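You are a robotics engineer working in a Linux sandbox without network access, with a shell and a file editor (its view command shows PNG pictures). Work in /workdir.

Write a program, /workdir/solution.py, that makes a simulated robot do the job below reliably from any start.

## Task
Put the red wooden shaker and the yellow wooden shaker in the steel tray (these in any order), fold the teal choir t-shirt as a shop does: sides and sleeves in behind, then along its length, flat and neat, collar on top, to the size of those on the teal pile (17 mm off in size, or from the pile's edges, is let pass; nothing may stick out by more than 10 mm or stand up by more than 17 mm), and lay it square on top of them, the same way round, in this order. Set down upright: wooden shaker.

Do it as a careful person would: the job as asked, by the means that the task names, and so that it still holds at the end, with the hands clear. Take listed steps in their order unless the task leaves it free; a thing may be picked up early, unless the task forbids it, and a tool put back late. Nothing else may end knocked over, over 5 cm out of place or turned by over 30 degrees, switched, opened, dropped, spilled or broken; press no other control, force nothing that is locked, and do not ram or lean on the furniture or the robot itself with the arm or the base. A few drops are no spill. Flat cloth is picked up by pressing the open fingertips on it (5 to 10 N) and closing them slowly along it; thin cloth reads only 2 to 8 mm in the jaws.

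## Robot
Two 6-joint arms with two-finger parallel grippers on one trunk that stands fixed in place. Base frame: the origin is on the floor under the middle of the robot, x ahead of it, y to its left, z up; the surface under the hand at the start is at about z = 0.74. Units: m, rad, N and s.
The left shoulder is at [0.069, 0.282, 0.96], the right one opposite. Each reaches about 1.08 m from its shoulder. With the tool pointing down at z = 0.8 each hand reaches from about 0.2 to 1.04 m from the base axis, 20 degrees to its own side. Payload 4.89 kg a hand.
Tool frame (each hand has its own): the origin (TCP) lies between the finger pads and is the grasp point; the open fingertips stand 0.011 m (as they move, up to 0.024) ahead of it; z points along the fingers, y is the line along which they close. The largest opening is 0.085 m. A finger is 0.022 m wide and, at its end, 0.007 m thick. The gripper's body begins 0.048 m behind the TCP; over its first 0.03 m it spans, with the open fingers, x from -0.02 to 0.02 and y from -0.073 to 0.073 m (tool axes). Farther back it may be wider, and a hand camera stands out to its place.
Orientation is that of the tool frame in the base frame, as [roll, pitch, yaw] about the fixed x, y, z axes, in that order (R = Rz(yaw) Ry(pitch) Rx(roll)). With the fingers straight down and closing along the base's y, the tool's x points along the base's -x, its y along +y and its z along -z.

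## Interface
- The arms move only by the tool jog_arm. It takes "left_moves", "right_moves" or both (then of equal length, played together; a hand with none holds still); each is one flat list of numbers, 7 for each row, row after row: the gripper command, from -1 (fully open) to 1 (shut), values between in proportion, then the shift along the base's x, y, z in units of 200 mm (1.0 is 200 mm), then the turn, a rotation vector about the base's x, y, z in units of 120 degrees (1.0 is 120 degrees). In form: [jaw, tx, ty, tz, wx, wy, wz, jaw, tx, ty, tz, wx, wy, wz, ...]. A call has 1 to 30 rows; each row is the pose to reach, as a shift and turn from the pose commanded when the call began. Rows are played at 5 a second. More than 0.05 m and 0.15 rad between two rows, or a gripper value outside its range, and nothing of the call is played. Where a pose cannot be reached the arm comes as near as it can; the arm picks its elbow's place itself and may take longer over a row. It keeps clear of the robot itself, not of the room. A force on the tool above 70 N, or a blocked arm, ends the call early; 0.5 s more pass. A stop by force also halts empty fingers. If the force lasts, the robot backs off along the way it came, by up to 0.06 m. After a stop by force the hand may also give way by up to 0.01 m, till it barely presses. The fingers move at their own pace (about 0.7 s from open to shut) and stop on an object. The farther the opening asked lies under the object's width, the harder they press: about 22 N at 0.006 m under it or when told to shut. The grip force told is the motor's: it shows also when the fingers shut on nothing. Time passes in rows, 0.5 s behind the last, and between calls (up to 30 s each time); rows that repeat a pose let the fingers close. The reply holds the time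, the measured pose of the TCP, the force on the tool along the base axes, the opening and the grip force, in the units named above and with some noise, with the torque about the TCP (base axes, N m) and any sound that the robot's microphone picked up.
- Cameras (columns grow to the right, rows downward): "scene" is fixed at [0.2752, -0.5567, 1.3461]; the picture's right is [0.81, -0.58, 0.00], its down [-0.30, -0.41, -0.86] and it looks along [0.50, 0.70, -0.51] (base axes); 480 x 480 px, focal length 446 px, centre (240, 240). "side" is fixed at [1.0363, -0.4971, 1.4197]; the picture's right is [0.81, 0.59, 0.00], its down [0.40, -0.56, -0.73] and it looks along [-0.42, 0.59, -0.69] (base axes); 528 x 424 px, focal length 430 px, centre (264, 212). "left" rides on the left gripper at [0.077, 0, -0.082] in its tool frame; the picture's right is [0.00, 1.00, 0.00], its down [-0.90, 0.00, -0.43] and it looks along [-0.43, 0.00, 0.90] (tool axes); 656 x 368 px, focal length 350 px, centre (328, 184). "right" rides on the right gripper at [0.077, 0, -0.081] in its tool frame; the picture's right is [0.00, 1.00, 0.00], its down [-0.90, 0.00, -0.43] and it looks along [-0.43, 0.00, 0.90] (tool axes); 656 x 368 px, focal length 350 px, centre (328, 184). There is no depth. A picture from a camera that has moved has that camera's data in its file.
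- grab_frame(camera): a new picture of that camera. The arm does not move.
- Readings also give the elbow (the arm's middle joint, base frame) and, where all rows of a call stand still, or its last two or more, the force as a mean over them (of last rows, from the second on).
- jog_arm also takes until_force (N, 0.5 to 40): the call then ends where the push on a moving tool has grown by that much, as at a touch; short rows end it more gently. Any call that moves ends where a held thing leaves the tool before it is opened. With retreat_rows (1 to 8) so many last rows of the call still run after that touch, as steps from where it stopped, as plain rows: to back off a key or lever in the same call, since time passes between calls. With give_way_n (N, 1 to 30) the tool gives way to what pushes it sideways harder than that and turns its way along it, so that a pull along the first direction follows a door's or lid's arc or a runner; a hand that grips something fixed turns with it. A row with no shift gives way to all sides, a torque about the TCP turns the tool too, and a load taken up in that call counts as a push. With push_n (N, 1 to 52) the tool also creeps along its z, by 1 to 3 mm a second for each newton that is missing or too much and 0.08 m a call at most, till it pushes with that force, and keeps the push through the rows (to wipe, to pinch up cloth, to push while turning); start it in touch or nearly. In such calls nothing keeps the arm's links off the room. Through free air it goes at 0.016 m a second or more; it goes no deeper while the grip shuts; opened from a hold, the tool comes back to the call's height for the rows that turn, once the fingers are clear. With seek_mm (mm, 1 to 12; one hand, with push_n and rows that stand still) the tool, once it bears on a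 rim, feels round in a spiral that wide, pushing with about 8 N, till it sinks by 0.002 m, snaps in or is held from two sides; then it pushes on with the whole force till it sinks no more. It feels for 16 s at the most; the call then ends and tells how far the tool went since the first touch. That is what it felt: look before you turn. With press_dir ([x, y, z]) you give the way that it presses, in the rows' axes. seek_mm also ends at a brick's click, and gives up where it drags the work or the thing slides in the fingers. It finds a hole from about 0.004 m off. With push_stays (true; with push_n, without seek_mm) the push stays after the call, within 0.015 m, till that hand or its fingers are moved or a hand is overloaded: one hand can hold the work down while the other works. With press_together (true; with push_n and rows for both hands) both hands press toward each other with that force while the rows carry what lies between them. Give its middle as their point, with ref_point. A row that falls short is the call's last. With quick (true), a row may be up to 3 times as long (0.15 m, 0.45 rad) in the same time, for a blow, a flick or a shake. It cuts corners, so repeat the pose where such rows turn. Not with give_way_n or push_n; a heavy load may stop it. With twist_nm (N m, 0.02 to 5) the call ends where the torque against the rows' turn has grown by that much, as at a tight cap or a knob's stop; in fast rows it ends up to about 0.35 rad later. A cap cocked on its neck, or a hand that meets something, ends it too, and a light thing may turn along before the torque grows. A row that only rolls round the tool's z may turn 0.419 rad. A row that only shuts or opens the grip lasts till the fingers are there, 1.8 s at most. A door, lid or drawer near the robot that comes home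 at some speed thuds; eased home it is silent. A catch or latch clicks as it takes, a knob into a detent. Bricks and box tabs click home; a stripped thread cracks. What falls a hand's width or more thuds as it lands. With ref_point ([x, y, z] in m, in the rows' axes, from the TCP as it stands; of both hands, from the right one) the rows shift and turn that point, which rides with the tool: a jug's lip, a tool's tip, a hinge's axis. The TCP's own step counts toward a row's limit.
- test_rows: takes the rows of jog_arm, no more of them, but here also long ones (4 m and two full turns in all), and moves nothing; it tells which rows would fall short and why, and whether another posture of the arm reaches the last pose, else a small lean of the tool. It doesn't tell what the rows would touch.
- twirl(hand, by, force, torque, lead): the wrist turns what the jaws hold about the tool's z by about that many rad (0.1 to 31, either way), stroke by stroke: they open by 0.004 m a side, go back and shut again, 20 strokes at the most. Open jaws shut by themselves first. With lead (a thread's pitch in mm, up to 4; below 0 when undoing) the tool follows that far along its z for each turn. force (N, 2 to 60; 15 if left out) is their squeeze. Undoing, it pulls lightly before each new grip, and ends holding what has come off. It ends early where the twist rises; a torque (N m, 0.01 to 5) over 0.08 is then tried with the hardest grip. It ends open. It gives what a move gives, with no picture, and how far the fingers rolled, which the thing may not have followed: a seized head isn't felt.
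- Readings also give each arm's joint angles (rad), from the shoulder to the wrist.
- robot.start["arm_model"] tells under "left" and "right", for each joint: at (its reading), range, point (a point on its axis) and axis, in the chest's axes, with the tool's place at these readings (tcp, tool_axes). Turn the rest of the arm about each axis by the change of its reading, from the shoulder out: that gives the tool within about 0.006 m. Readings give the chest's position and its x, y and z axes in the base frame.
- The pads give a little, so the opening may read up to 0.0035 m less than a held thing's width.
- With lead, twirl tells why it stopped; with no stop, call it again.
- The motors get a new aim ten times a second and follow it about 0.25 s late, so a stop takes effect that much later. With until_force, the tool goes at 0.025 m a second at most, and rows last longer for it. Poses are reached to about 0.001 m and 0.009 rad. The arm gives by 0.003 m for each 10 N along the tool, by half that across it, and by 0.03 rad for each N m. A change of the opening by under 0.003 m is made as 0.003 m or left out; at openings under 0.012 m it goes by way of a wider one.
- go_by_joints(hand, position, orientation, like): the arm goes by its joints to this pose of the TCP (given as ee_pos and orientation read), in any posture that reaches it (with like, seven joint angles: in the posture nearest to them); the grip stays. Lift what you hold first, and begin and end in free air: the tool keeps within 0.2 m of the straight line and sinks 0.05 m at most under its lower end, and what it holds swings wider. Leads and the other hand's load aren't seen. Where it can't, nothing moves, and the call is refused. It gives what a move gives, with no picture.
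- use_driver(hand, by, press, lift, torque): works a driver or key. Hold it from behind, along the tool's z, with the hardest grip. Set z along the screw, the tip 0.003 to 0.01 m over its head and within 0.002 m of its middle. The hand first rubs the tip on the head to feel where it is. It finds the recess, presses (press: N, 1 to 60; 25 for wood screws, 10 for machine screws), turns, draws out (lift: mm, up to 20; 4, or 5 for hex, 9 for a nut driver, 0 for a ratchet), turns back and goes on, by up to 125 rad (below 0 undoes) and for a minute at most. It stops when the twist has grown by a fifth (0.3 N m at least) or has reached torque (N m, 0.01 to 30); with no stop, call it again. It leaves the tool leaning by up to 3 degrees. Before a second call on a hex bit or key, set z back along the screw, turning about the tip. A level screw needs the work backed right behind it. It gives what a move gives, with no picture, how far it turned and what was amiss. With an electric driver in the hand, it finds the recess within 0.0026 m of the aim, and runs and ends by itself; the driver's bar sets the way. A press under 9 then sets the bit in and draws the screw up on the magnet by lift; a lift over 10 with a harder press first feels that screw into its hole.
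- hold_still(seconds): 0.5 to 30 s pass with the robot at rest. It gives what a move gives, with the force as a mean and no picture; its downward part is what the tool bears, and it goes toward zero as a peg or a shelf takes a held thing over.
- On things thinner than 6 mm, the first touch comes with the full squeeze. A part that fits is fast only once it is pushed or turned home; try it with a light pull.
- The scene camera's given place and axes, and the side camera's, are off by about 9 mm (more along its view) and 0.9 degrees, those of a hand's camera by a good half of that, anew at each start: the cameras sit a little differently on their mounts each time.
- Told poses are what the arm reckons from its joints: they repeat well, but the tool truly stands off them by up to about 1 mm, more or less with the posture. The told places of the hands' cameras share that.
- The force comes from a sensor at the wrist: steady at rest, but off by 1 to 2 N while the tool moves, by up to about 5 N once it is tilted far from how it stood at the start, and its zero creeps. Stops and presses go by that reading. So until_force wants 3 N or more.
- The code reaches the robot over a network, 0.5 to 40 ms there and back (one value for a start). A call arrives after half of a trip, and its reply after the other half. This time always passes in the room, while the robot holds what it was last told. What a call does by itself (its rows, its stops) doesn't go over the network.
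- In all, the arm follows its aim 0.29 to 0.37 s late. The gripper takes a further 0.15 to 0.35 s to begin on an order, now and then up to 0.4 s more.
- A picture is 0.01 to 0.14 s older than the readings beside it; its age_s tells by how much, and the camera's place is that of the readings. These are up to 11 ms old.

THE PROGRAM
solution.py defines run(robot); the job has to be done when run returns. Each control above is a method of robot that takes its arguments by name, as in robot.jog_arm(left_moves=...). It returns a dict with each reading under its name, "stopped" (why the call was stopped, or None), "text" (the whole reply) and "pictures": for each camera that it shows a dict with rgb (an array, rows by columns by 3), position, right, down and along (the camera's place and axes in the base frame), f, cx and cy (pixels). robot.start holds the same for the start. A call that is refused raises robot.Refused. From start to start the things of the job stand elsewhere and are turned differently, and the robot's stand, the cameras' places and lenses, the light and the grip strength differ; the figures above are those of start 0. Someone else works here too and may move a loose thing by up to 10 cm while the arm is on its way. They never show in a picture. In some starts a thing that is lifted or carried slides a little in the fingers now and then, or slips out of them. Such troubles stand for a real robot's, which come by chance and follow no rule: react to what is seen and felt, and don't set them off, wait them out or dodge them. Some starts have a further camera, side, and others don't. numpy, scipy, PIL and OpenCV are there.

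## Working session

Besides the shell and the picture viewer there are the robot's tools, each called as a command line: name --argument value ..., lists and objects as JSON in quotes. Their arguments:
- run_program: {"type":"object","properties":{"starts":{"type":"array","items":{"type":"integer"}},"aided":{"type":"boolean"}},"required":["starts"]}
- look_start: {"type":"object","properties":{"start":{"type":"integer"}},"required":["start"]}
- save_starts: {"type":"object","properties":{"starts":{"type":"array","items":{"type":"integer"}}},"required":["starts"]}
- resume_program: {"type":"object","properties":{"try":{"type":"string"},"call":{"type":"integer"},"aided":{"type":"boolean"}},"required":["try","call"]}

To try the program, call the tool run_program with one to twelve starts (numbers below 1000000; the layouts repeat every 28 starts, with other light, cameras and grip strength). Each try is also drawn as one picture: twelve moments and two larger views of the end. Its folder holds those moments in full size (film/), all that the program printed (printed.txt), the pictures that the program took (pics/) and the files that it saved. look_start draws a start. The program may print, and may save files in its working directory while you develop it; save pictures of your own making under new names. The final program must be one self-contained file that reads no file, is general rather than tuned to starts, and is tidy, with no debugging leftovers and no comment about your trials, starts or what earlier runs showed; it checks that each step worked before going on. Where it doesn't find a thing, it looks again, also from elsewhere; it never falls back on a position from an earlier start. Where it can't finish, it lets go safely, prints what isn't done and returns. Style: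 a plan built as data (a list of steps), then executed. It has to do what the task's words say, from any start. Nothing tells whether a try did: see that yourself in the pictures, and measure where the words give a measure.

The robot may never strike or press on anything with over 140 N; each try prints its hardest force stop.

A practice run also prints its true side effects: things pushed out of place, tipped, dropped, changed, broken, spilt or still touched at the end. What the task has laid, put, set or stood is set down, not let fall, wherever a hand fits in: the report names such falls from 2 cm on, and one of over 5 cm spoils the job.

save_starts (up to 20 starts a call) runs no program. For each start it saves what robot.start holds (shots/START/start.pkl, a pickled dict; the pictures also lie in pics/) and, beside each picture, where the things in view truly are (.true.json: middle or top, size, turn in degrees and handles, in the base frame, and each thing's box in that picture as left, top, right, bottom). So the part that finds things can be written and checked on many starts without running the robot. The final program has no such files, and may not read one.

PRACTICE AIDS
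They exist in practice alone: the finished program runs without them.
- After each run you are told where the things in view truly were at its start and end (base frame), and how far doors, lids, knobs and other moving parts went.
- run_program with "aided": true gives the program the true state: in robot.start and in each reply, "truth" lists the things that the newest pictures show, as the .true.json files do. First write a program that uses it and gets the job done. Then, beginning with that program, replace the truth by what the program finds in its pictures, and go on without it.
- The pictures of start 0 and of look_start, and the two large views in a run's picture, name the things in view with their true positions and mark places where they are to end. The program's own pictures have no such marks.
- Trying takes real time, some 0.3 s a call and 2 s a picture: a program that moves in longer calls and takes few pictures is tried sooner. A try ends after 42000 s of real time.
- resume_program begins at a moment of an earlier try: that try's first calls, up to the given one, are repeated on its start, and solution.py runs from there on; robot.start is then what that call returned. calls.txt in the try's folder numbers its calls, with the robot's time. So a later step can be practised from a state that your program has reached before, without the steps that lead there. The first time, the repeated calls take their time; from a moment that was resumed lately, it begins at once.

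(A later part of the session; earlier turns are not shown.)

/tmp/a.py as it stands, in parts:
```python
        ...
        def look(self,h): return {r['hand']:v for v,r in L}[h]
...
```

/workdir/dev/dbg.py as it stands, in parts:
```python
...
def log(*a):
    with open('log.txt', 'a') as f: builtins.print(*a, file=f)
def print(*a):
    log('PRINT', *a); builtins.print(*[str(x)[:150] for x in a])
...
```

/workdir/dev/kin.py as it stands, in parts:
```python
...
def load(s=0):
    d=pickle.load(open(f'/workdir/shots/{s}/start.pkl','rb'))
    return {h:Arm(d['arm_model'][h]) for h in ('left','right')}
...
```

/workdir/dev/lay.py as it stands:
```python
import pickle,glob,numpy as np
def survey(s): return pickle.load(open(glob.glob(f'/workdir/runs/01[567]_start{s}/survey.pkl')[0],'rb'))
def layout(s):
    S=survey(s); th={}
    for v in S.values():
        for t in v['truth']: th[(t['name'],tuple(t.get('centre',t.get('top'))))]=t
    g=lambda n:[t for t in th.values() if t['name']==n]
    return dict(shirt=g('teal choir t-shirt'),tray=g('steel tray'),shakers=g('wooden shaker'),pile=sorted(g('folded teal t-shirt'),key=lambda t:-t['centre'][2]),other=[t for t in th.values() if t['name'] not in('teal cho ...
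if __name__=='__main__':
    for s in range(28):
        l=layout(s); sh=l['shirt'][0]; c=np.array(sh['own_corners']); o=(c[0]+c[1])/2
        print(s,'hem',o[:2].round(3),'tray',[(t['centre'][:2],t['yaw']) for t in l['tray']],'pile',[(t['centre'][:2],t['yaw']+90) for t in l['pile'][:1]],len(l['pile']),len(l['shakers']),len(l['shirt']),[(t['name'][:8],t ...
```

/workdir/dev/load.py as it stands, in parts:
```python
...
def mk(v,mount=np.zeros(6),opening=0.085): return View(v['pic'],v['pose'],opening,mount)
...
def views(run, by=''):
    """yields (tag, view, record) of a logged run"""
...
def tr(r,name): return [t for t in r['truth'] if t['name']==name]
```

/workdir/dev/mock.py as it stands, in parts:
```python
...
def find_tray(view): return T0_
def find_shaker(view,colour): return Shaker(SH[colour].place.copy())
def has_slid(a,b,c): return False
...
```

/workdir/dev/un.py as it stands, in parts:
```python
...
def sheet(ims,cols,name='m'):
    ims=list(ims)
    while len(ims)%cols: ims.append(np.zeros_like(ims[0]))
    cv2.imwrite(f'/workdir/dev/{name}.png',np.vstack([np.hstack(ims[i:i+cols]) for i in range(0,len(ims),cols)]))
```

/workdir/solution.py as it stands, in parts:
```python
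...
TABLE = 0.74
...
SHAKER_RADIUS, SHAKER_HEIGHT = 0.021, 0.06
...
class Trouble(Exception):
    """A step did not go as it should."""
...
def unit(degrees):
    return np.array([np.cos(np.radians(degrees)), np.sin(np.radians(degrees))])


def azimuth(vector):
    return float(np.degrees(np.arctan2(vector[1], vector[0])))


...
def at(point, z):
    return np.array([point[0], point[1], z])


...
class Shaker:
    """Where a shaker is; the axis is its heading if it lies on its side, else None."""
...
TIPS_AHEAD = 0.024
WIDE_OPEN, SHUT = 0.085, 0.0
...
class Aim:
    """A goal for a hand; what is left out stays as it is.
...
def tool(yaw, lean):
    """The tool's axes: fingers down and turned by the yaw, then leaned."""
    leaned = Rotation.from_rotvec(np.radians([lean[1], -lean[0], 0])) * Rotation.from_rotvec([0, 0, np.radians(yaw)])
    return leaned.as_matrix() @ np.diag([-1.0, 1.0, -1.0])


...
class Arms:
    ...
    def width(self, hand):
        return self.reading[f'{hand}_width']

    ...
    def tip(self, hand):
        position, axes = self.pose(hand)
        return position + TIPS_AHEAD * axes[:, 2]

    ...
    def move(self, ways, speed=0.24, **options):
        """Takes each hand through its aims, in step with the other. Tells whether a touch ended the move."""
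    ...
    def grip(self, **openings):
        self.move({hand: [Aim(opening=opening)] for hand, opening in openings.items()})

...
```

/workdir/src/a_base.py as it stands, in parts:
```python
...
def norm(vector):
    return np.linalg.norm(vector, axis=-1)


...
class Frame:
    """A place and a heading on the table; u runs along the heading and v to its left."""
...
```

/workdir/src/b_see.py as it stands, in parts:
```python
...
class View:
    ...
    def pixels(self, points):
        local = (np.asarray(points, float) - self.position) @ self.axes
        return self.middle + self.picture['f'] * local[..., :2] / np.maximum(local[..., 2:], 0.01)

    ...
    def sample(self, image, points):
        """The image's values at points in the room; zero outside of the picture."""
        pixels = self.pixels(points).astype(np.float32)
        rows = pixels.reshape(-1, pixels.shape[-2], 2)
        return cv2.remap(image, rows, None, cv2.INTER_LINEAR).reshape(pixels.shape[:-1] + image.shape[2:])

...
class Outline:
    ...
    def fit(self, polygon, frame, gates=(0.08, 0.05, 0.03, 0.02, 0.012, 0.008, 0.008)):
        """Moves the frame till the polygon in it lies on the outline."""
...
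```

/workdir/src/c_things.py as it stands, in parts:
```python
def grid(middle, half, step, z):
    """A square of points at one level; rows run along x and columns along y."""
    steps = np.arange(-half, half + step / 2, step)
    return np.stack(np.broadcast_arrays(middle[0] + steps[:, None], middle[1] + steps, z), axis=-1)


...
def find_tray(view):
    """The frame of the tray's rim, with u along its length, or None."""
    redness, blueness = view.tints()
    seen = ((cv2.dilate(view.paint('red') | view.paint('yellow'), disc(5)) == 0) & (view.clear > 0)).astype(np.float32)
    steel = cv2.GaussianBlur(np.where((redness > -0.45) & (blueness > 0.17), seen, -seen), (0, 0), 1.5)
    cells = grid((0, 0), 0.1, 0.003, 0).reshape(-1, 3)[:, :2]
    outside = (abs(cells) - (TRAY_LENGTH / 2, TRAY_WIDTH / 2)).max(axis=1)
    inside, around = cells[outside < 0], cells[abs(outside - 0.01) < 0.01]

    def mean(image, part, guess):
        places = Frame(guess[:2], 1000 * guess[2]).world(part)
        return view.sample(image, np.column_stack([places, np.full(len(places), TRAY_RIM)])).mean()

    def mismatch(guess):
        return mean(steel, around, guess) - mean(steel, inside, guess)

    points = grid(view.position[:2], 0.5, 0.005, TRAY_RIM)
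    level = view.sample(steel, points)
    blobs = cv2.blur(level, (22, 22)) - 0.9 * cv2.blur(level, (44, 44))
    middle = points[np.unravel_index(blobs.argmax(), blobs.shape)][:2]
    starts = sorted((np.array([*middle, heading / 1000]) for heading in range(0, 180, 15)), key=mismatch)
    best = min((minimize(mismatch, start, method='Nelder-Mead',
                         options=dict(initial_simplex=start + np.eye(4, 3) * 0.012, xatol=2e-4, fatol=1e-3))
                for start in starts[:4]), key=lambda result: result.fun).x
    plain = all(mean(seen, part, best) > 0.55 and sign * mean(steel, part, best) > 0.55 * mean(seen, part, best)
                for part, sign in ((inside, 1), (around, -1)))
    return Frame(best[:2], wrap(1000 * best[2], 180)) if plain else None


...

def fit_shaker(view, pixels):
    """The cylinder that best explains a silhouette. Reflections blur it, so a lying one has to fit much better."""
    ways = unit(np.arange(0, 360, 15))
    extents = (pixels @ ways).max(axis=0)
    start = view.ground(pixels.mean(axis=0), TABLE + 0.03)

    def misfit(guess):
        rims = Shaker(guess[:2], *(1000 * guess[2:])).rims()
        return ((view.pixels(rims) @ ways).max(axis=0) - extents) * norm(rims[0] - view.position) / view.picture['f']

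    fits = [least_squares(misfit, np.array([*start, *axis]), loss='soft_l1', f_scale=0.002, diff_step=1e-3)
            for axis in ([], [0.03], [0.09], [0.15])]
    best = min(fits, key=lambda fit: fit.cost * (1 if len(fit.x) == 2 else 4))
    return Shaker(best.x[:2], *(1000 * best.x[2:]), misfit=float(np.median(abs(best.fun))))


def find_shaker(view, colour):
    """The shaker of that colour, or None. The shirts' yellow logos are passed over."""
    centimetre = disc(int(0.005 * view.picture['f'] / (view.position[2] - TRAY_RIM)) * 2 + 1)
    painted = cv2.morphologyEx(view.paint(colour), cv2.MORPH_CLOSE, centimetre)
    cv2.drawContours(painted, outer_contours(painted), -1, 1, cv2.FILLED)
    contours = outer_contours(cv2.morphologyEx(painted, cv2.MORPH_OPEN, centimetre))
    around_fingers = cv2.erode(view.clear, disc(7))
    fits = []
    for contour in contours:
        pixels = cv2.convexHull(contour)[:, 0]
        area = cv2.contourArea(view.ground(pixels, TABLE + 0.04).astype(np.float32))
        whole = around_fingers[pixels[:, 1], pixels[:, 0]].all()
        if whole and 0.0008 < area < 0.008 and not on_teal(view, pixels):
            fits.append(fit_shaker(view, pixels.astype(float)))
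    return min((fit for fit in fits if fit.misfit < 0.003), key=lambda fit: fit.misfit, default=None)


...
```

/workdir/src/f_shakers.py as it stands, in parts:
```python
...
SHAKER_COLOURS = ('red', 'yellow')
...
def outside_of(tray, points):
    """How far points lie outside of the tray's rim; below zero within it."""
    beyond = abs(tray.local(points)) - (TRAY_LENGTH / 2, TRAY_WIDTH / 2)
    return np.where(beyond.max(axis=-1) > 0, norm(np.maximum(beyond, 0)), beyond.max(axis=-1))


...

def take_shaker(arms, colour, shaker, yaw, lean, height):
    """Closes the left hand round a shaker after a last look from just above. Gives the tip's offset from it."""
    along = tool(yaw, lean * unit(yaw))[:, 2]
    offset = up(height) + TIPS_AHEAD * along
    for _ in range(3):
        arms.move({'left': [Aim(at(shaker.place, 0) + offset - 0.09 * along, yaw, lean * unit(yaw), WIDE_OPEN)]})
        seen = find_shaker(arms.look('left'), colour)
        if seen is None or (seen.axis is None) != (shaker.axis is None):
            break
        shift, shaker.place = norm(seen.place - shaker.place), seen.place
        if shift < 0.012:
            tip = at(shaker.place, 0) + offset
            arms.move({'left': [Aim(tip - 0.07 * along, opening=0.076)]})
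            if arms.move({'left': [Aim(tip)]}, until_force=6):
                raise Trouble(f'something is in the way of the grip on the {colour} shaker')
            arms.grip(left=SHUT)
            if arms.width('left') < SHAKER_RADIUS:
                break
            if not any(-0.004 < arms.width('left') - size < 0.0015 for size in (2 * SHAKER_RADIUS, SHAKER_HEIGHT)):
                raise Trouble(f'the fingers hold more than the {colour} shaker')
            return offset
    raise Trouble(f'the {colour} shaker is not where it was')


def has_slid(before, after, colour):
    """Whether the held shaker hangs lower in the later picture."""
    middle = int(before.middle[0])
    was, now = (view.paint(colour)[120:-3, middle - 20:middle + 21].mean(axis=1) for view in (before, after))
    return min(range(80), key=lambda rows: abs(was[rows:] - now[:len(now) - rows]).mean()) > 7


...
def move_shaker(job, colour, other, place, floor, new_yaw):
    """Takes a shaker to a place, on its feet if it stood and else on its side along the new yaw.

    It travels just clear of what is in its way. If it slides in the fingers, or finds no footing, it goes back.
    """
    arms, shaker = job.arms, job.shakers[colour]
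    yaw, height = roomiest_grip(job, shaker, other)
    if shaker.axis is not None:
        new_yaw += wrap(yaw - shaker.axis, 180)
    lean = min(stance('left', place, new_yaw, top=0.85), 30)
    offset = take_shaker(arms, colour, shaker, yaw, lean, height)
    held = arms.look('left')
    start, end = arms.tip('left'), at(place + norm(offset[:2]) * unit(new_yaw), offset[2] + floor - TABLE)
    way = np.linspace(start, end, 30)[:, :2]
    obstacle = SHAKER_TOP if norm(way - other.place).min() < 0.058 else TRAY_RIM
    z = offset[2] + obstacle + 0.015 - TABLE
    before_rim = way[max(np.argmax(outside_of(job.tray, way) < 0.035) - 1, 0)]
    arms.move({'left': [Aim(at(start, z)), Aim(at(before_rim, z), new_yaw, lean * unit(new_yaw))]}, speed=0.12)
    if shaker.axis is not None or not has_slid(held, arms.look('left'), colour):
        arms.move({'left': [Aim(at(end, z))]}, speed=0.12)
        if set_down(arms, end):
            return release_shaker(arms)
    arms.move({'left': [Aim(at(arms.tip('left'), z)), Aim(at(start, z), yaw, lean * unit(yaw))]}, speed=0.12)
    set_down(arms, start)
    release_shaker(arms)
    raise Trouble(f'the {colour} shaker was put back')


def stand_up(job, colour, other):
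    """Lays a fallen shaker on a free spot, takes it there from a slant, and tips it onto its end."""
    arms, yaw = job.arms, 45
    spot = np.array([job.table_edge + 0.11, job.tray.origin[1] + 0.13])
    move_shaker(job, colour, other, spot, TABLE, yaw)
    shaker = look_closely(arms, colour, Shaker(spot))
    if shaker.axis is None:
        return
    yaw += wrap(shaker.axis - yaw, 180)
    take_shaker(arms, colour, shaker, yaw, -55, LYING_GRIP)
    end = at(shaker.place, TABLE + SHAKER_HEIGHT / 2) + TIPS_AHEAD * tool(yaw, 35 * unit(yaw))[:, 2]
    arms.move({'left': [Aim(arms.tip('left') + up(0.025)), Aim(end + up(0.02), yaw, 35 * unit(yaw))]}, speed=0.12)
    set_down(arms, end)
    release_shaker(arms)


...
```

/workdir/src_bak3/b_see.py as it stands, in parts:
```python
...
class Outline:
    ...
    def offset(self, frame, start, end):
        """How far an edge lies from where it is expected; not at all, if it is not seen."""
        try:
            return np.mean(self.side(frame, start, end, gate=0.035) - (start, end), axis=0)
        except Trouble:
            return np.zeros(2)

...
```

```bash
cd /workdir && cp -r src src_bak6 && python - <<'EOF'
import re
p='/workdir/src/c_things.py'; s=open(p).read()
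s=s.replace("""    starts = sorted((np.array([*middle, heading / 1000]) for heading in range(0, 180, 15)), key=mismatch)
""","""    starts = [np.array([*middle, heading / 1000]) for heading in range(0, 180, 20)]
""").replace("for start in starts[:4])","for start in starts)")
open(p,'w').write(s)
EOF
python dev/t47.py
```

```text
198
found 197 of 198 time 0.15090432469696966
pos [0.0028 0.005  0.0063 0.0076] ang [0.4 0.9 1.7 1.8]
1
188 029_start82/pics/017_left.png [0.008 0.929]
```

```bash
cd /workdir && python - <<'EOF'
p='/workdir/src/c_things.py'; s=open(p).read()
s=s.replace('''def fit_shaker(view, pixels):
    """The cylinder that best explains a silhouette. Reflections blur it, so a lying one has to fit much better."""''','''def fit_shaker(view, pixels, lying):
    """The cylinder that best explains a silhouette. Shade and reflections blur it, so the expected posture leads."""''')
s=s.replace("fit.cost * (1 if len(fit.x) == 2 else 4))","fit.cost * (1 if (len(fit.x) == 3) == lying else 4))")
s=s.replace("def find_shaker(view, colour):","def find_shaker(view, colour, lying=False):")
s=s.replace("fit_shaker(view, pixels.astype(float))","fit_shaker(view, pixels.astype(float), lying)")
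open(p,'w').write(s)
p='/workdir/src/f_shakers.py'; s=open(p).read()
s=s.replace("seen = find_shaker(arms.look('left'), colour)","seen = find_shaker(arms.look('left'), colour, lying=shaker.axis is not None)")
open(p,'w').write(s)
EOF
sed -i 's/def find_shaker(view,colour):/def find_shaker(view,colour,lying=False):/' dev/mock.py
cat > dev/t48.py <<'EOF'
exec(open('/workdir/dev/un.py').read())
for run in ('032','022','028_start54','02[3-9]'):
  for tag,v,r in views(run,'take_shaker'):
    if 'stand_up' not in r['by']: continue
    T=tr(r,'wooden shaker')
    for c in SHAKER_COLOURS:
        for ly in (False,True):
            s=find_shaker(v,c,ly)
            if s:
                t=min(T,key=lambda t:norm(t['centre'][:2]-s.place)) if T else None
                print(tag,c,ly,s.place.round(3),s.axis and round(s.axis),round(s.misfit,4),t and (t['centre'],t['yaw'],t['tilt']))
EOF
python dev/t48.py | head -60
```

```text
032_start108:161 yellow False [0.742 0.302] None 0.0019 ([0.739, 0.298, 0.761], 135.0, 90)
032_start108:161 yellow True [0.732 0.292] 46 0.0018 ([0.739, 0.298, 0.761], 135.0, 90)
032_start108:185 yellow False [0.744 0.329] None 0.0016 ([0.741, 0.326, 0.761], 135.0, 90)
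032_start108:185 yellow True [0.735 0.32 ] 46 0.0017 ([0.741, 0.326, 0.761], 135.0, 90)
032_start108:210 yellow False [0.745 0.329] None 0.002 ([0.741, 0.326, 0.76], 135.0, 90)
032_start108:210 yellow True [0.735 0.32 ] 46 0.0019 ([0.741, 0.326, 0.76], 135.0, 90)
032_start108:234 yellow False [0.745 0.328] None 0.0018 ([0.742, 0.325, 0.76], 135.0, 90)
032_start108:234 yellow True [0.736 0.319] 46 0.0019 ([0.742, 0.325, 0.76], 135.0, 90)
032_start108:257 yellow False [0.745 0.328] None 0.0018 ([0.741, 0.324, 0.76], 135.0, 90)
032_start108:257 yellow True [0.735 0.318] 46 0.0019 ([0.741, 0.324, 0.76], 135.0, 90)
032_start108:281 yellow False [0.745 0.329] None 0.0017 ([0.741, 0.325, 0.76], 135.0, 90)
032_start108:281 yellow True [0.735 0.319] 45 0.0018 ([0.741, 0.325, 0.76], 135.0, 90)
032_start108:305 yellow False [0.745 0.33 ] None 0.0018 ([0.741, 0.327, 0.76], 135.0, 90)
032_start108:305 yellow True [0.735 0.321] 46 0.0019 ([0.741, 0.327, 0.76], 135.0, 90)
032_start108:328 yellow False [0.745 0.329] None 0.0019 ([0.741, 0.325, 0.76], 135.0, 90)
032_start108:328 yellow True [0.735 0.319] 46 0.0019 ([0.741, 0.325, 0.76], 135.0, 90)
032_start108:352 yellow False [0.744 0.328] None 0.0017 ([0.741, 0.325, 0.76], 135.0, 90)
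032_start108:352 yellow True [0.735 0.319] 45 0.0018 ([0.741, 0.325, 0.76], 135.0, 90)
032_start108:375 yellow False [0.746 0.329] None 0.0018 ([0.742, 0.325, 0.76], 135.0, 90)
032_start108:375 yellow True [0.736 0.319] 46 0.0019 ([0.742, 0.325, 0.76], 135.0, 90)
022_start4:096 red False [0.689 0.327] 45 0.0006 ([0.689, 0.326, 0.761], -45.0, 90)
022_start4:096 red True [0.689 0.327] 45 0.0006 ([0.689, 0.326, 0.761], -45.0, 90)
022_start6:070 yellow False [0.696 0.325] 226 0.0003 ([0.698, 0.324, 0.761], 135.0, 90)
022_start6:070 yellow True [0.696 0.325] 226 0.0003 ([0.698, 0.324, 0.761], 135.0, 90)
```

```bash
cd /workdir && python - <<'EOF'
p='/workdir/src/f_shakers.py'; s=open(p).read()
a=s.index("def take_shaker("); b=s.index("def has_slid(")
s=s[:a]+'''def short_of(shaker, yaw, lean, height, distance, opening):
    """An aim that stops so far short of the grip on a shaker."""
    along = tool(yaw, lean * unit(yaw))[:, 2]
    return Aim(at(shaker.place, height) + (TIPS_AHEAD - distance) * along, yaw, lean * unit(yaw), opening)


def close_in(arms, colour, shaker, *grip):
    """Looks at a shaker from just above its grip, till it is seen to stay where it is."""
    for _ in range(3):
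        arms.move({'left': [short_of(shaker, *grip, 0.09, WIDE_OPEN)]})
        seen = find_shaker(arms.look('left'), colour, lying=shaker.axis is not None)
        if seen is None or (seen.axis is None) != (shaker.axis is None):
            break
        shift, shaker.place = norm(seen.place - shaker.place), seen.place
        if shift < 0.012:
            return
    raise Trouble(f'the {colour} shaker is not where it was')


def take_shaker(arms, colour, shaker, *grip):
    """Closes the left hand round a shaker, at the grip's yaw, lean and height."""
    arms.move({'left': [short_of(shaker, *grip, 0.07, 0.076)]})
    if arms.move({'left': [short_of(shaker, *grip, 0, 0.076)]}, until_force=6):
        raise Trouble(f'something is in the way of the grip on the {colour} shaker')
    arms.grip(left=SHUT)
    if not any(-0.004 < arms.width('left') - size < 0.0015 for size in (2 * SHAKER_RADIUS, SHAKER_HEIGHT)):
        raise Trouble(f'the fingers have no proper hold on the {colour} shaker')


'''+s[b:]
s=s.replace('''    offset = take_shaker(arms, colour, shaker, yaw, lean, height)
    held = arms.look('left')
    start, end = arms.tip('left'), at(place + norm(offset[:2]) * unit(new_yaw), offset[2] + floor - TABLE)
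''','''    close_in(arms, colour, shaker, yaw, lean, height)
    take_shaker(arms, colour, shaker, yaw, lean, height)
    held = arms.look('left')
    start, end = arms.tip('left'), short_of(Shaker(place), new_yaw, lean, height + floor - TABLE, 0, None).tip
''')
s=s.replace("z = offset[2] + obstacle + 0.015 - TABLE","z = end[2] + obstacle + 0.015 - floor")
s=s.replace('''    end = at(shaker.place, TABLE + SHAKER_HEIGHT / 2) + TIPS_AHEAD * tool(yaw, 35 * unit(yaw))[:, 2]
''','''    end = short_of(shaker, yaw, 35, TABLE + SHAKER_HEIGHT / 2, 0, None).tip
''')
s=s.replace("def short_of(shaker, yaw, lean, height, distance, opening):","def short_of(shaker, yaw, lean, height, distance=0.0, opening=None):")
s=s.replace(", 0, None).tip",").tip").replace("short_of(shaker, *grip, 0, 0.076)","short_of(shaker, *grip)")
open(p,'w').write(s)
EOF
sed -n 75,190p src/f_shakers.py; cat src/*.py > solution.py; awk 'length>120' solution.py; python dev/mock.py 0 9 24
```

```text
    def room(grip):
        yaw, height = grip
        fingers = shaker.place + np.outer([-0.045, 0.045], unit(yaw + 90))
        to_wall = side * outside_of(job.tray, fingers) if height < GRIP_OVER_RIM else []
        return min(*to_wall, *(norm(fingers - other.place) - 0.04), 0.02)

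    return max(grips, key=room)


def short_of(shaker, yaw, lean, height, distance=0.0, opening=None):
    """An aim that stops so far short of the grip on a shaker."""
    along = tool(yaw, lean * unit(yaw))[:, 2]
    return Aim(at(shaker.place, height) + (TIPS_AHEAD - distance) * along, yaw, lean * unit(yaw), opening)


def close_in(arms, colour, shaker, *grip):
    """Looks at a shaker from just above its grip, till it is seen to stay where it is."""
    for _ in range(3):
        arms.move({'left': [short_of(shaker, *grip, 0.09, WIDE_OPEN)]})
        seen = find_shaker(arms.look('left'), colour, lying=shaker.axis is not None)
        if seen is None or (seen.axis is None) != (shaker.axis is None):
            break
        shift, shaker.place = norm(seen.place - shaker.place), seen.place
        if shift < 0.012:
            return
    raise Trouble(f'the {colour} shaker is not where it was')


def take_shaker(arms, colour, shaker, *grip):
    """Closes the left hand round a shaker, at the grip's yaw, lean and height."""
    arms.move({'left': [short_of(shaker, *grip, 0.07, 0.076)]})
    if arms.move({'left': [short_of(shaker, *grip)]}, until_force=6):
        raise Trouble(f'something is in the way of the grip on the {colour} shaker')
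    arms.grip(left=SHUT)
    if not any(-0.004 < arms.width('left') - size < 0.0015 for size in (2 * SHAKER_RADIUS, SHAKER_HEIGHT)):
        raise Trouble(f'the fingers have no proper hold on the {colour} shaker')


def has_slid(before, after, colour):
    """Whether the held shaker hangs lower in the later picture."""
    middle = int(before.middle[0])
    was, now = (view.paint(colour)[120:-3, middle - 20:middle + 21].mean(axis=1) for view in (before, after))
    return min(range(80), key=lambda rows: abs(was[rows:] - now[:len(now) - rows]).mean()) > 7


def set_down(arms, tip):
    """Lowers the left hand till what it holds touches. Tells whether it did so at about the tip's height."""
    touched = arms.move({'left': [Aim(tip - up(0.012))]}, until_force=4)
    return touched and arms.tip('left')[2] < tip[2] + 0.018


def release_shaker(arms):
    arms.grip(left=min(arms.width('left') + 0.014, WIDE_OPEN))
    arms.move({'left': [Aim(arms.tip('left') + up(0.08))]}, speed=0.15)


def move_shaker(job, colour, other, place, floor, new_yaw):
    """Takes a shaker to a place, on its feet if it stood and else on its side along the new yaw.

    It travels just clear of what is in its way. If it slides in the fingers, or finds no footing, it goes back.
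    """
    arms, shaker = job.arms, job.shakers[colour]
    yaw, height = roomiest_grip(job, shaker, other)
    if shaker.axis is not None:
        new_yaw += wrap(yaw - shaker.axis, 180)
    lean = min(stance('left', place, new_yaw, top=0.85), 30)
    close_in(arms, colour, shaker, yaw, lean, height)
    take_shaker(arms, colour, shaker, yaw, lean, height)
    held = arms.look('left')
    start, end = arms.tip('left'), short_of(Shaker(place), new_yaw, lean, height + floor - TABLE).tip
    way = np.linspace(start, end, 30)[:, :2]
    obstacle = SHAKER_TOP if norm(way - other.place).min() < 0.058 else TRAY_RIM
    z = end[2] + obstacle + 0.015 - floor
    before_rim = way[max(np.argmax(outside_of(job.tray, way) < 0.035) - 1, 0)]
    arms.move({'left': [Aim(at(start, z)), Aim(at(before_rim, z), new_yaw, lean * unit(new_yaw))]}, speed=0.12)
    if shaker.axis is not None or not has_slid(held, arms.look('left'), colour):
        arms.move({'left': [Aim(at(end, z))]}, speed=0.12)
        if set_down(arms, end):
            return release_shaker(arms)
    arms.move({'left': [Aim(at(arms.tip('left'), z)), Aim(at(start, z), yaw, lean * unit(yaw))]}, speed=0.12)
    set_down(arms, start)
    release_shaker(arms)
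    raise Trouble(f'the {colour} shaker was put back')


def stand_up(job, colour, other):
    """Lays a fallen shaker on a free spot, takes it there from a slant, and tips it onto its end."""
    arms, yaw = job.arms, 45
    spot = np.array([job.table_edge + 0.11, job.tray.origin[1] + 0.13])
    move_shaker(job, colour, other, spot, TABLE, yaw)
    shaker = look_closely(arms, colour, Shaker(spot))
    if shaker.axis is None:
        return
    yaw += wrap(shaker.axis - yaw, 180)
    take_shaker(arms, colour, shaker, yaw, -55, LYING_GRIP)
    end = short_of(shaker, yaw, 35, TABLE + SHAKER_HEIGHT / 2).tip
    arms.move({'left': [Aim(arms.tip('left') + up(0.025)), Aim(end + up(0.02), yaw, 35 * unit(yaw))]}, speed=0.12)
    set_down(arms, end)
    release_shaker(arms)


def freest_slot(tray, other):
    return max(tray.world(TRAY_SLOTS), key=lambda slot: norm(slot - other.place))


def put_shaker_in_tray(job):
    """Deals with the next shaker: one that blocks the tray's middle, else the nearest of those that stand outside."""
    tray = job.tray

    def rank(colour):
        shaker = job.shakers[colour]
        blocks = norm(freest_slot(tray, shaker) - shaker.place) < (0.052 if shaker.axis is None else 0.062)
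        return not blocks, stands_in(tray, shaker), shaker.axis is not None, norm(shaker.place - tray.origin)

    colour, other = sorted(job.shakers, key=rank)
0 The job is done.
   calls 112 t 222
9 The job is done.
   calls 112 t 222
24 The job is done.
   calls 105 t 212
```

```bash
cd /workdir && cat > dev/t49.py <<'EOF'
exec(open('/workdir/dev/load.py').read())
for s in range(28):
    l=layout(s); t=l['tray'][0]; E=.635 if s in(20,24) else .59; T=Frame(np.array(t['centre'][:2]),t['yaw'])
    spot=np.array([E+.11,T.origin[1]+.13])
    print(s,T.origin,T.heading,'spot',spot.round(3),'clear',outside_of(T,spot).round(3),[x['centre'][:2] for x in l['shakers']])
EOF
python dev/t49.py
```

```text
0 [0.825 0.125] -78.0 spot [0.7   0.255] clear 0.084 [[0.663, 0.058], [0.667, 0.221]]
1 [0.882 0.179] -119.0 spot [0.7   0.309] clear 0.157 [[0.69, 0.114], [0.701, 0.212]]
2 [0.887 0.21 ] -104.0 spot [0.7  0.34] clear 0.148 [[0.769, 0.044], [0.659, 0.119]]
3 [0.864 0.08 ] -91.0 spot [0.7  0.21] clear 0.114 [[0.714, 0.067], [0.781, 0.203]]
4 [0.861 0.188] -104.0 spot [0.7   0.318] clear 0.123 [[0.711, 0.088], [0.719, 0.255]]
5 [0.869 0.104] -84.0 spot [0.7   0.234] clear 0.115 [[0.672, -0.021], [0.656, 0.197]]
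6 [0.865 0.194] -76.0 spot [0.7   0.324] clear 0.111 [[0.727, 0.045], [0.701, 0.197]]
7 [0.861 0.131] -83.0 spot [0.7   0.261] clear 0.108 [[0.7, 0.102], [0.697, 0.204]]
8 [0.856 0.115] -111.0 spot [0.7   0.245] clear 0.127 [[0.691, 0.031], [0.708, 0.236]]
9 [0.863 0.051] -92.0 spot [0.7   0.181] clear 0.114 [[0.69, -0.027], [0.708, 0.158]]
10 [0.877 0.063] -97.0 spot [0.7   0.193] clear 0.131 [[0.809, -0.069], [0.661, 0.166]]
11 [0.877 0.127] -103.0 spot [0.7   0.257] clear 0.137 [[0.686, 0.107], [0.694, 0.228]]
12 [0.886 0.217] -65.0 spot [0.7   0.347] clear 0.131 [[0.643, 0.035], [0.744, 0.194]]
13 [0.832 0.058] -87.0 spot [0.7   0.188] clear 0.086 [[0.703, 0.009], [0.667, 0.134]]
14 [0.916 0.179] -64.0 spot [0.7   0.309] clear 0.154 [[0.729, 0.029], [0.653, 0.165]]
15 [0.822 0.191] -90.0 spot [0.7   0.321] clear 0.079 [[0.801, 0.065], [0.654, 0.152]]
16 [0.857 0.188] -103.0 spot [0.7   0.318] clear 0.118 [[0.66, 0.075], [0.683, 0.211]]
17 [0.93  0.159] -69.0 spot [0.7   0.289] clear 0.165 [[0.719, 0.034], [0.668, 0.154]]
18 [0.875 0.169] -75.0 spot [0.7   0.299] clear 0.119 [[0.644, 0.085], [0.638, 0.194]]
19 [0.872 0.274] -96.0 spot [0.7   0.404] clear 0.125 [[0.715, 0.174], [0.677, 0.312]]
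20 [0.904 0.152] -84.0 spot [0.745 0.282] clear 0.107 [[0.683, 0.073], [0.753, 0.17]]
21 [0.915 0.16 ] -105.0 spot [0.7  0.29] clear 0.176 [[0.739, 0.024], [0.658, 0.173]]
22 [0.86  0.249] -121.0 spot [0.7   0.379] clear 0.139 [[0.783, 0.078], [0.703, 0.154]]
23 [0.91 0.18] -96.0 spot [0.7  0.31] clear 0.161 [[0.637, 0.1], [0.725, 0.06]]
24 [0.861 0.19 ] -90.0 spot [0.745 0.32 ] clear 0.075 [[0.708, 0.084], [0.699, 0.211]]
25 [0.942 0.171] -125.0 spot [0.7   0.301] clear 0.208 [[0.785, 0.01], [0.695, 0.069]]
26 [0.942 0.155] -120.0 spot [0.7   0.285] clear 0.21 [[0.73, 0.009], [0.675, 0.118]]
27 [0.885 0.08 ] -124.0 spot [0.7  0.21] clear 0.161 [[0.661, -0.055], [0.731, -0.03]]
```

```bash
cd /workdir && cat > dev/t50.py <<'EOF'
exec(open('/workdir/dev/un.py').read())
ims=[]
for s in (19,22,12,24,9,13):
    S=survey_data(s); v=mk(S['tray'])
    P=grid((.8,.3),.35,.002,TABLE); im=v.sample(v.rgb,P)[...,::-1].astype(np.uint8).copy()
    for y in (.3,.4,.5,.6):
        c=int((y-(-.05))/.002); cv2.line(im,(c,0),(c,20),(0,255,255)); cv2.putText(im,str(y),(c-10,34),0,.4,(0,255,255))
    cv2.putText(im,str(s),(2,14),0,.5,(0,255,255)); ims.append(im)
sheet(ims,3)
EOF
python dev/t50.py
```

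```text
(no output)
```

View /workdir/dev/m.png

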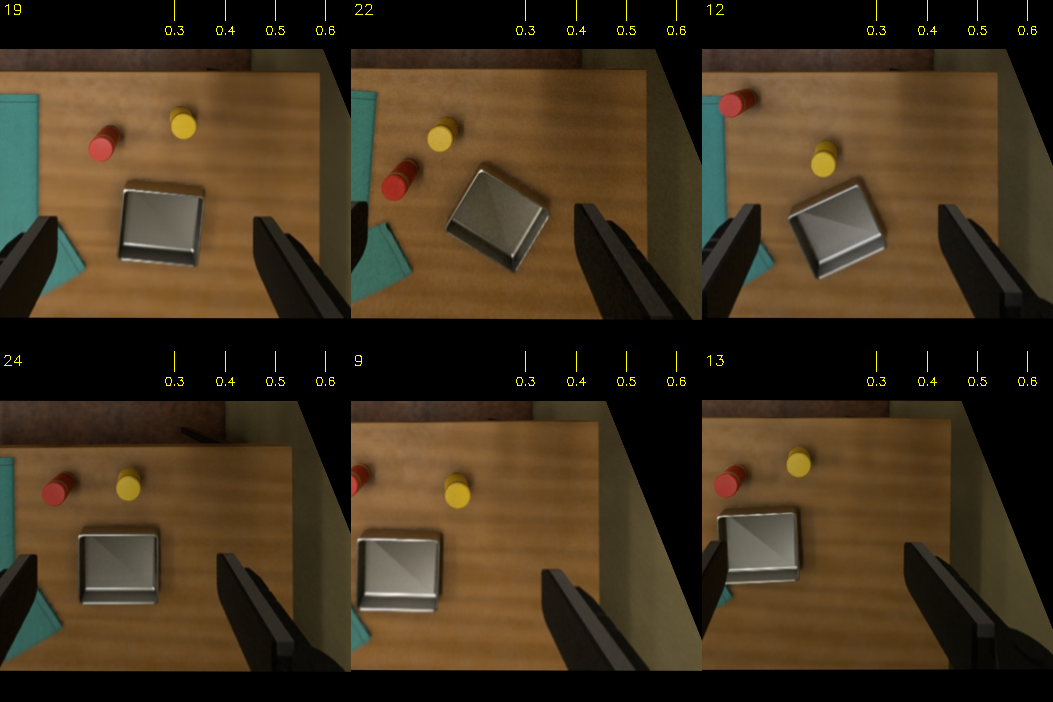

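```bash
cd /workdir && cat > dev/t51.py <<'EOF'
exec(open('/workdir/dev/un.py').read())
ims=[]
for s in (19,22,12,24,9,13):
    S=survey_data(s); v=mk(S['tray']); print(s,v.position)
    P=grid((.5,.6),.35,.002,0.0); im=np.clip(v.sample(v.rgb,P)[...,::-1]*1.6,0,255).astype(np.uint8).copy()
    for y in (.4,.5,.6,.7,.8):
        c=int((y-(.25))/.002); cv2.line(im,(c,0),(c,20),(0,255,255)); cv2.putText(im,str(y),(c-10,34),0,.4,(0,255,255))
    cv2.putText(im,str(s),(2,14),0,.5,(0,255,255)); ims.append(im)
sheet(ims,3)
EOF
python dev/t51.py; grep -n "stopped\|force" runs/020_start*/log.txt | grep -v "as was asked" | cut -c1-250 | head
```

```text
19 [0.5632 0.2695 1.1319]
22 [0.5622 0.2307 1.1319]
12 [0.5631 0.2314 1.1321]
24 [0.5628 0.2169 1.1321]
9 [0.5637 0.1333 1.1315]
13 [0.563  0.1444 1.1317]
runs/020_start10/log.txt:1:[1] survey/park t=3.6 real=6 l: [0.582 0.504 0.984] y=-0 l=0 w=0.0853 F=[-0.4, 0.3, -0.7] stopped in row 10 (left hand): the arm was blocked (forearm on something outside); the com
runs/020_start10/log.txt:2:PRINT look the table over: stopped in row 10 (left hand): the arm was blocked (forearm on something outside); the commanded pose is now the measured one
runs/020_start10/log.txt:7:[6] survey/park t=9.2 real=15 l: [0.581 0.502 0.983] y=-0 l=0 w=0.0853 F=[-0.1, 0.0, -0.5] stopped in row 2 (left hand): the arm was blocked (forearm on something outside); the comm
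runs/020_start10/log.txt:8:PRINT look the table over: stopped in row 2 (left hand): the arm was blocked (forearm on something outside); the commanded pose is now the measured one
runs/020_start10/log.txt:13:[11] survey/park t=14.8 real=23 l: [0.58  0.503 0.982] y=-1 l=0 w=0.0853 F=[-0.3, 0.8, -0.1] stopped in row 2 (left hand): the arm was blocked (forearm on something outside); the comm
runs/020_start10/log.txt:14:PRINT look the table over: stopped in row 2 (left hand): the arm was blocked (forearm on something outside); the commanded pose is now the measured one
runs/020_start13/log.txt:1:[1] survey/park t=3.6 real=5 l: [0.577 0.504 0.985] y=-0 l=0 w=0.0853 F=[0.4, 0.8, -0.1] stopped in row 10 (left hand): the arm was blocked (forearm on something outside); the com
runs/020_start13/log.txt:2:PRINT look the table over: stopped in row 10 (left hand): the arm was blocked (forearm on something outside); the commanded pose is now the measured one
runs/020_start13/log.txt:7:[6] survey/park t=9.0 real=13 l: [0.577 0.504 0.983] y=-0 l=0 w=0.0853 F=[0.2, 0.4, 0.0] stopped in row 2 (left hand): the arm was blocked (forearm on something outside); the comm
runs/020_start13/log.txt:8:PRINT look the table over: stopped in row 2 (left hand): the arm was blocked (forearm on something outside); the commanded pose is now the measured one
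```

View /workdir/dev/m.png

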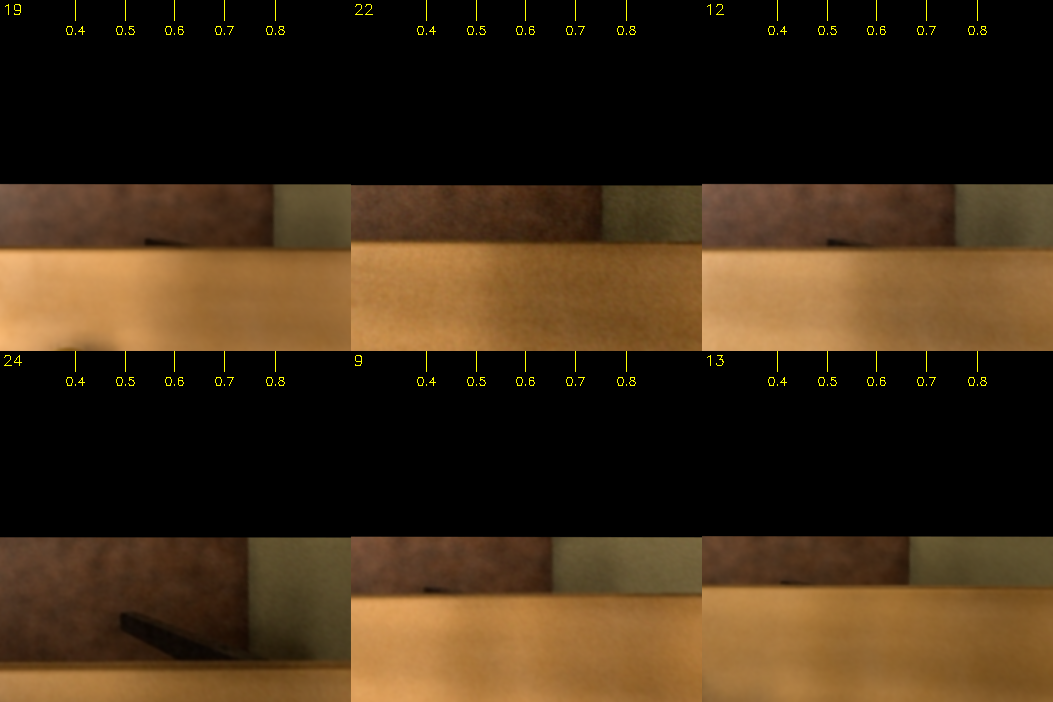

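```bash
cd /workdir && python - <<'EOF'
p='/workdir/src/f_shakers.py'; s=open(p).read()
s=s.replace('''    spot = np.array([job.table_edge + 0.11, job.tray.origin[1] + 0.13])
''','''    spot = max((np.array([job.table_edge + 0.1, job.shirt_side + y]) for y in (0.34, 0.22)),
               key=lambda spot: min(norm(spot - other.place) - 0.04, outside_of(job.tray, spot), 0.06))
''')
open(p,'w').write(s)
EOF
cat > dev/k7.py <<'EOF'

# ---- practice only: drop each shaker once near the tray's rim
PLAN = PLAN[:2]
JOB = [None]; DROPPED = set(); RNG = [None]
_ms = move_shaker
def move_shaker(job, colour, other, place, floor, new_yaw):
    JOB[0] = (job, place); return _ms(job, colour, other, place, floor, new_yaw)
_hs = has_slid
def has_slid(before, after, colour):
    job, place = JOB[0]; arms = job.arms
    if RNG[0] is None: RNG[0] = np.random.default_rng(int(arms.robot.start['pictures']['left']['rgb'].sum()))
    if colour in DROPPED: return _hs(before, after, colour)
    DROPPED.add(colour)
    tip = arms.tip('left'); way = unit(azimuth(place - tip[:2])); d = RNG[0].uniform(0.0, 0.06)
    log('DROP', colour, round(d, 3))
    arms.move({'left': [Aim(tip + at(d * way, 0))]}, speed=0.12)
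    arms.move({'left': [Aim(opening=0.07)]})
    raise Trouble('dropped on purpose')
EOF
cat src/*.py dev/dbg.py dev/k7.py > solution.py
```

```text
(no output)
```

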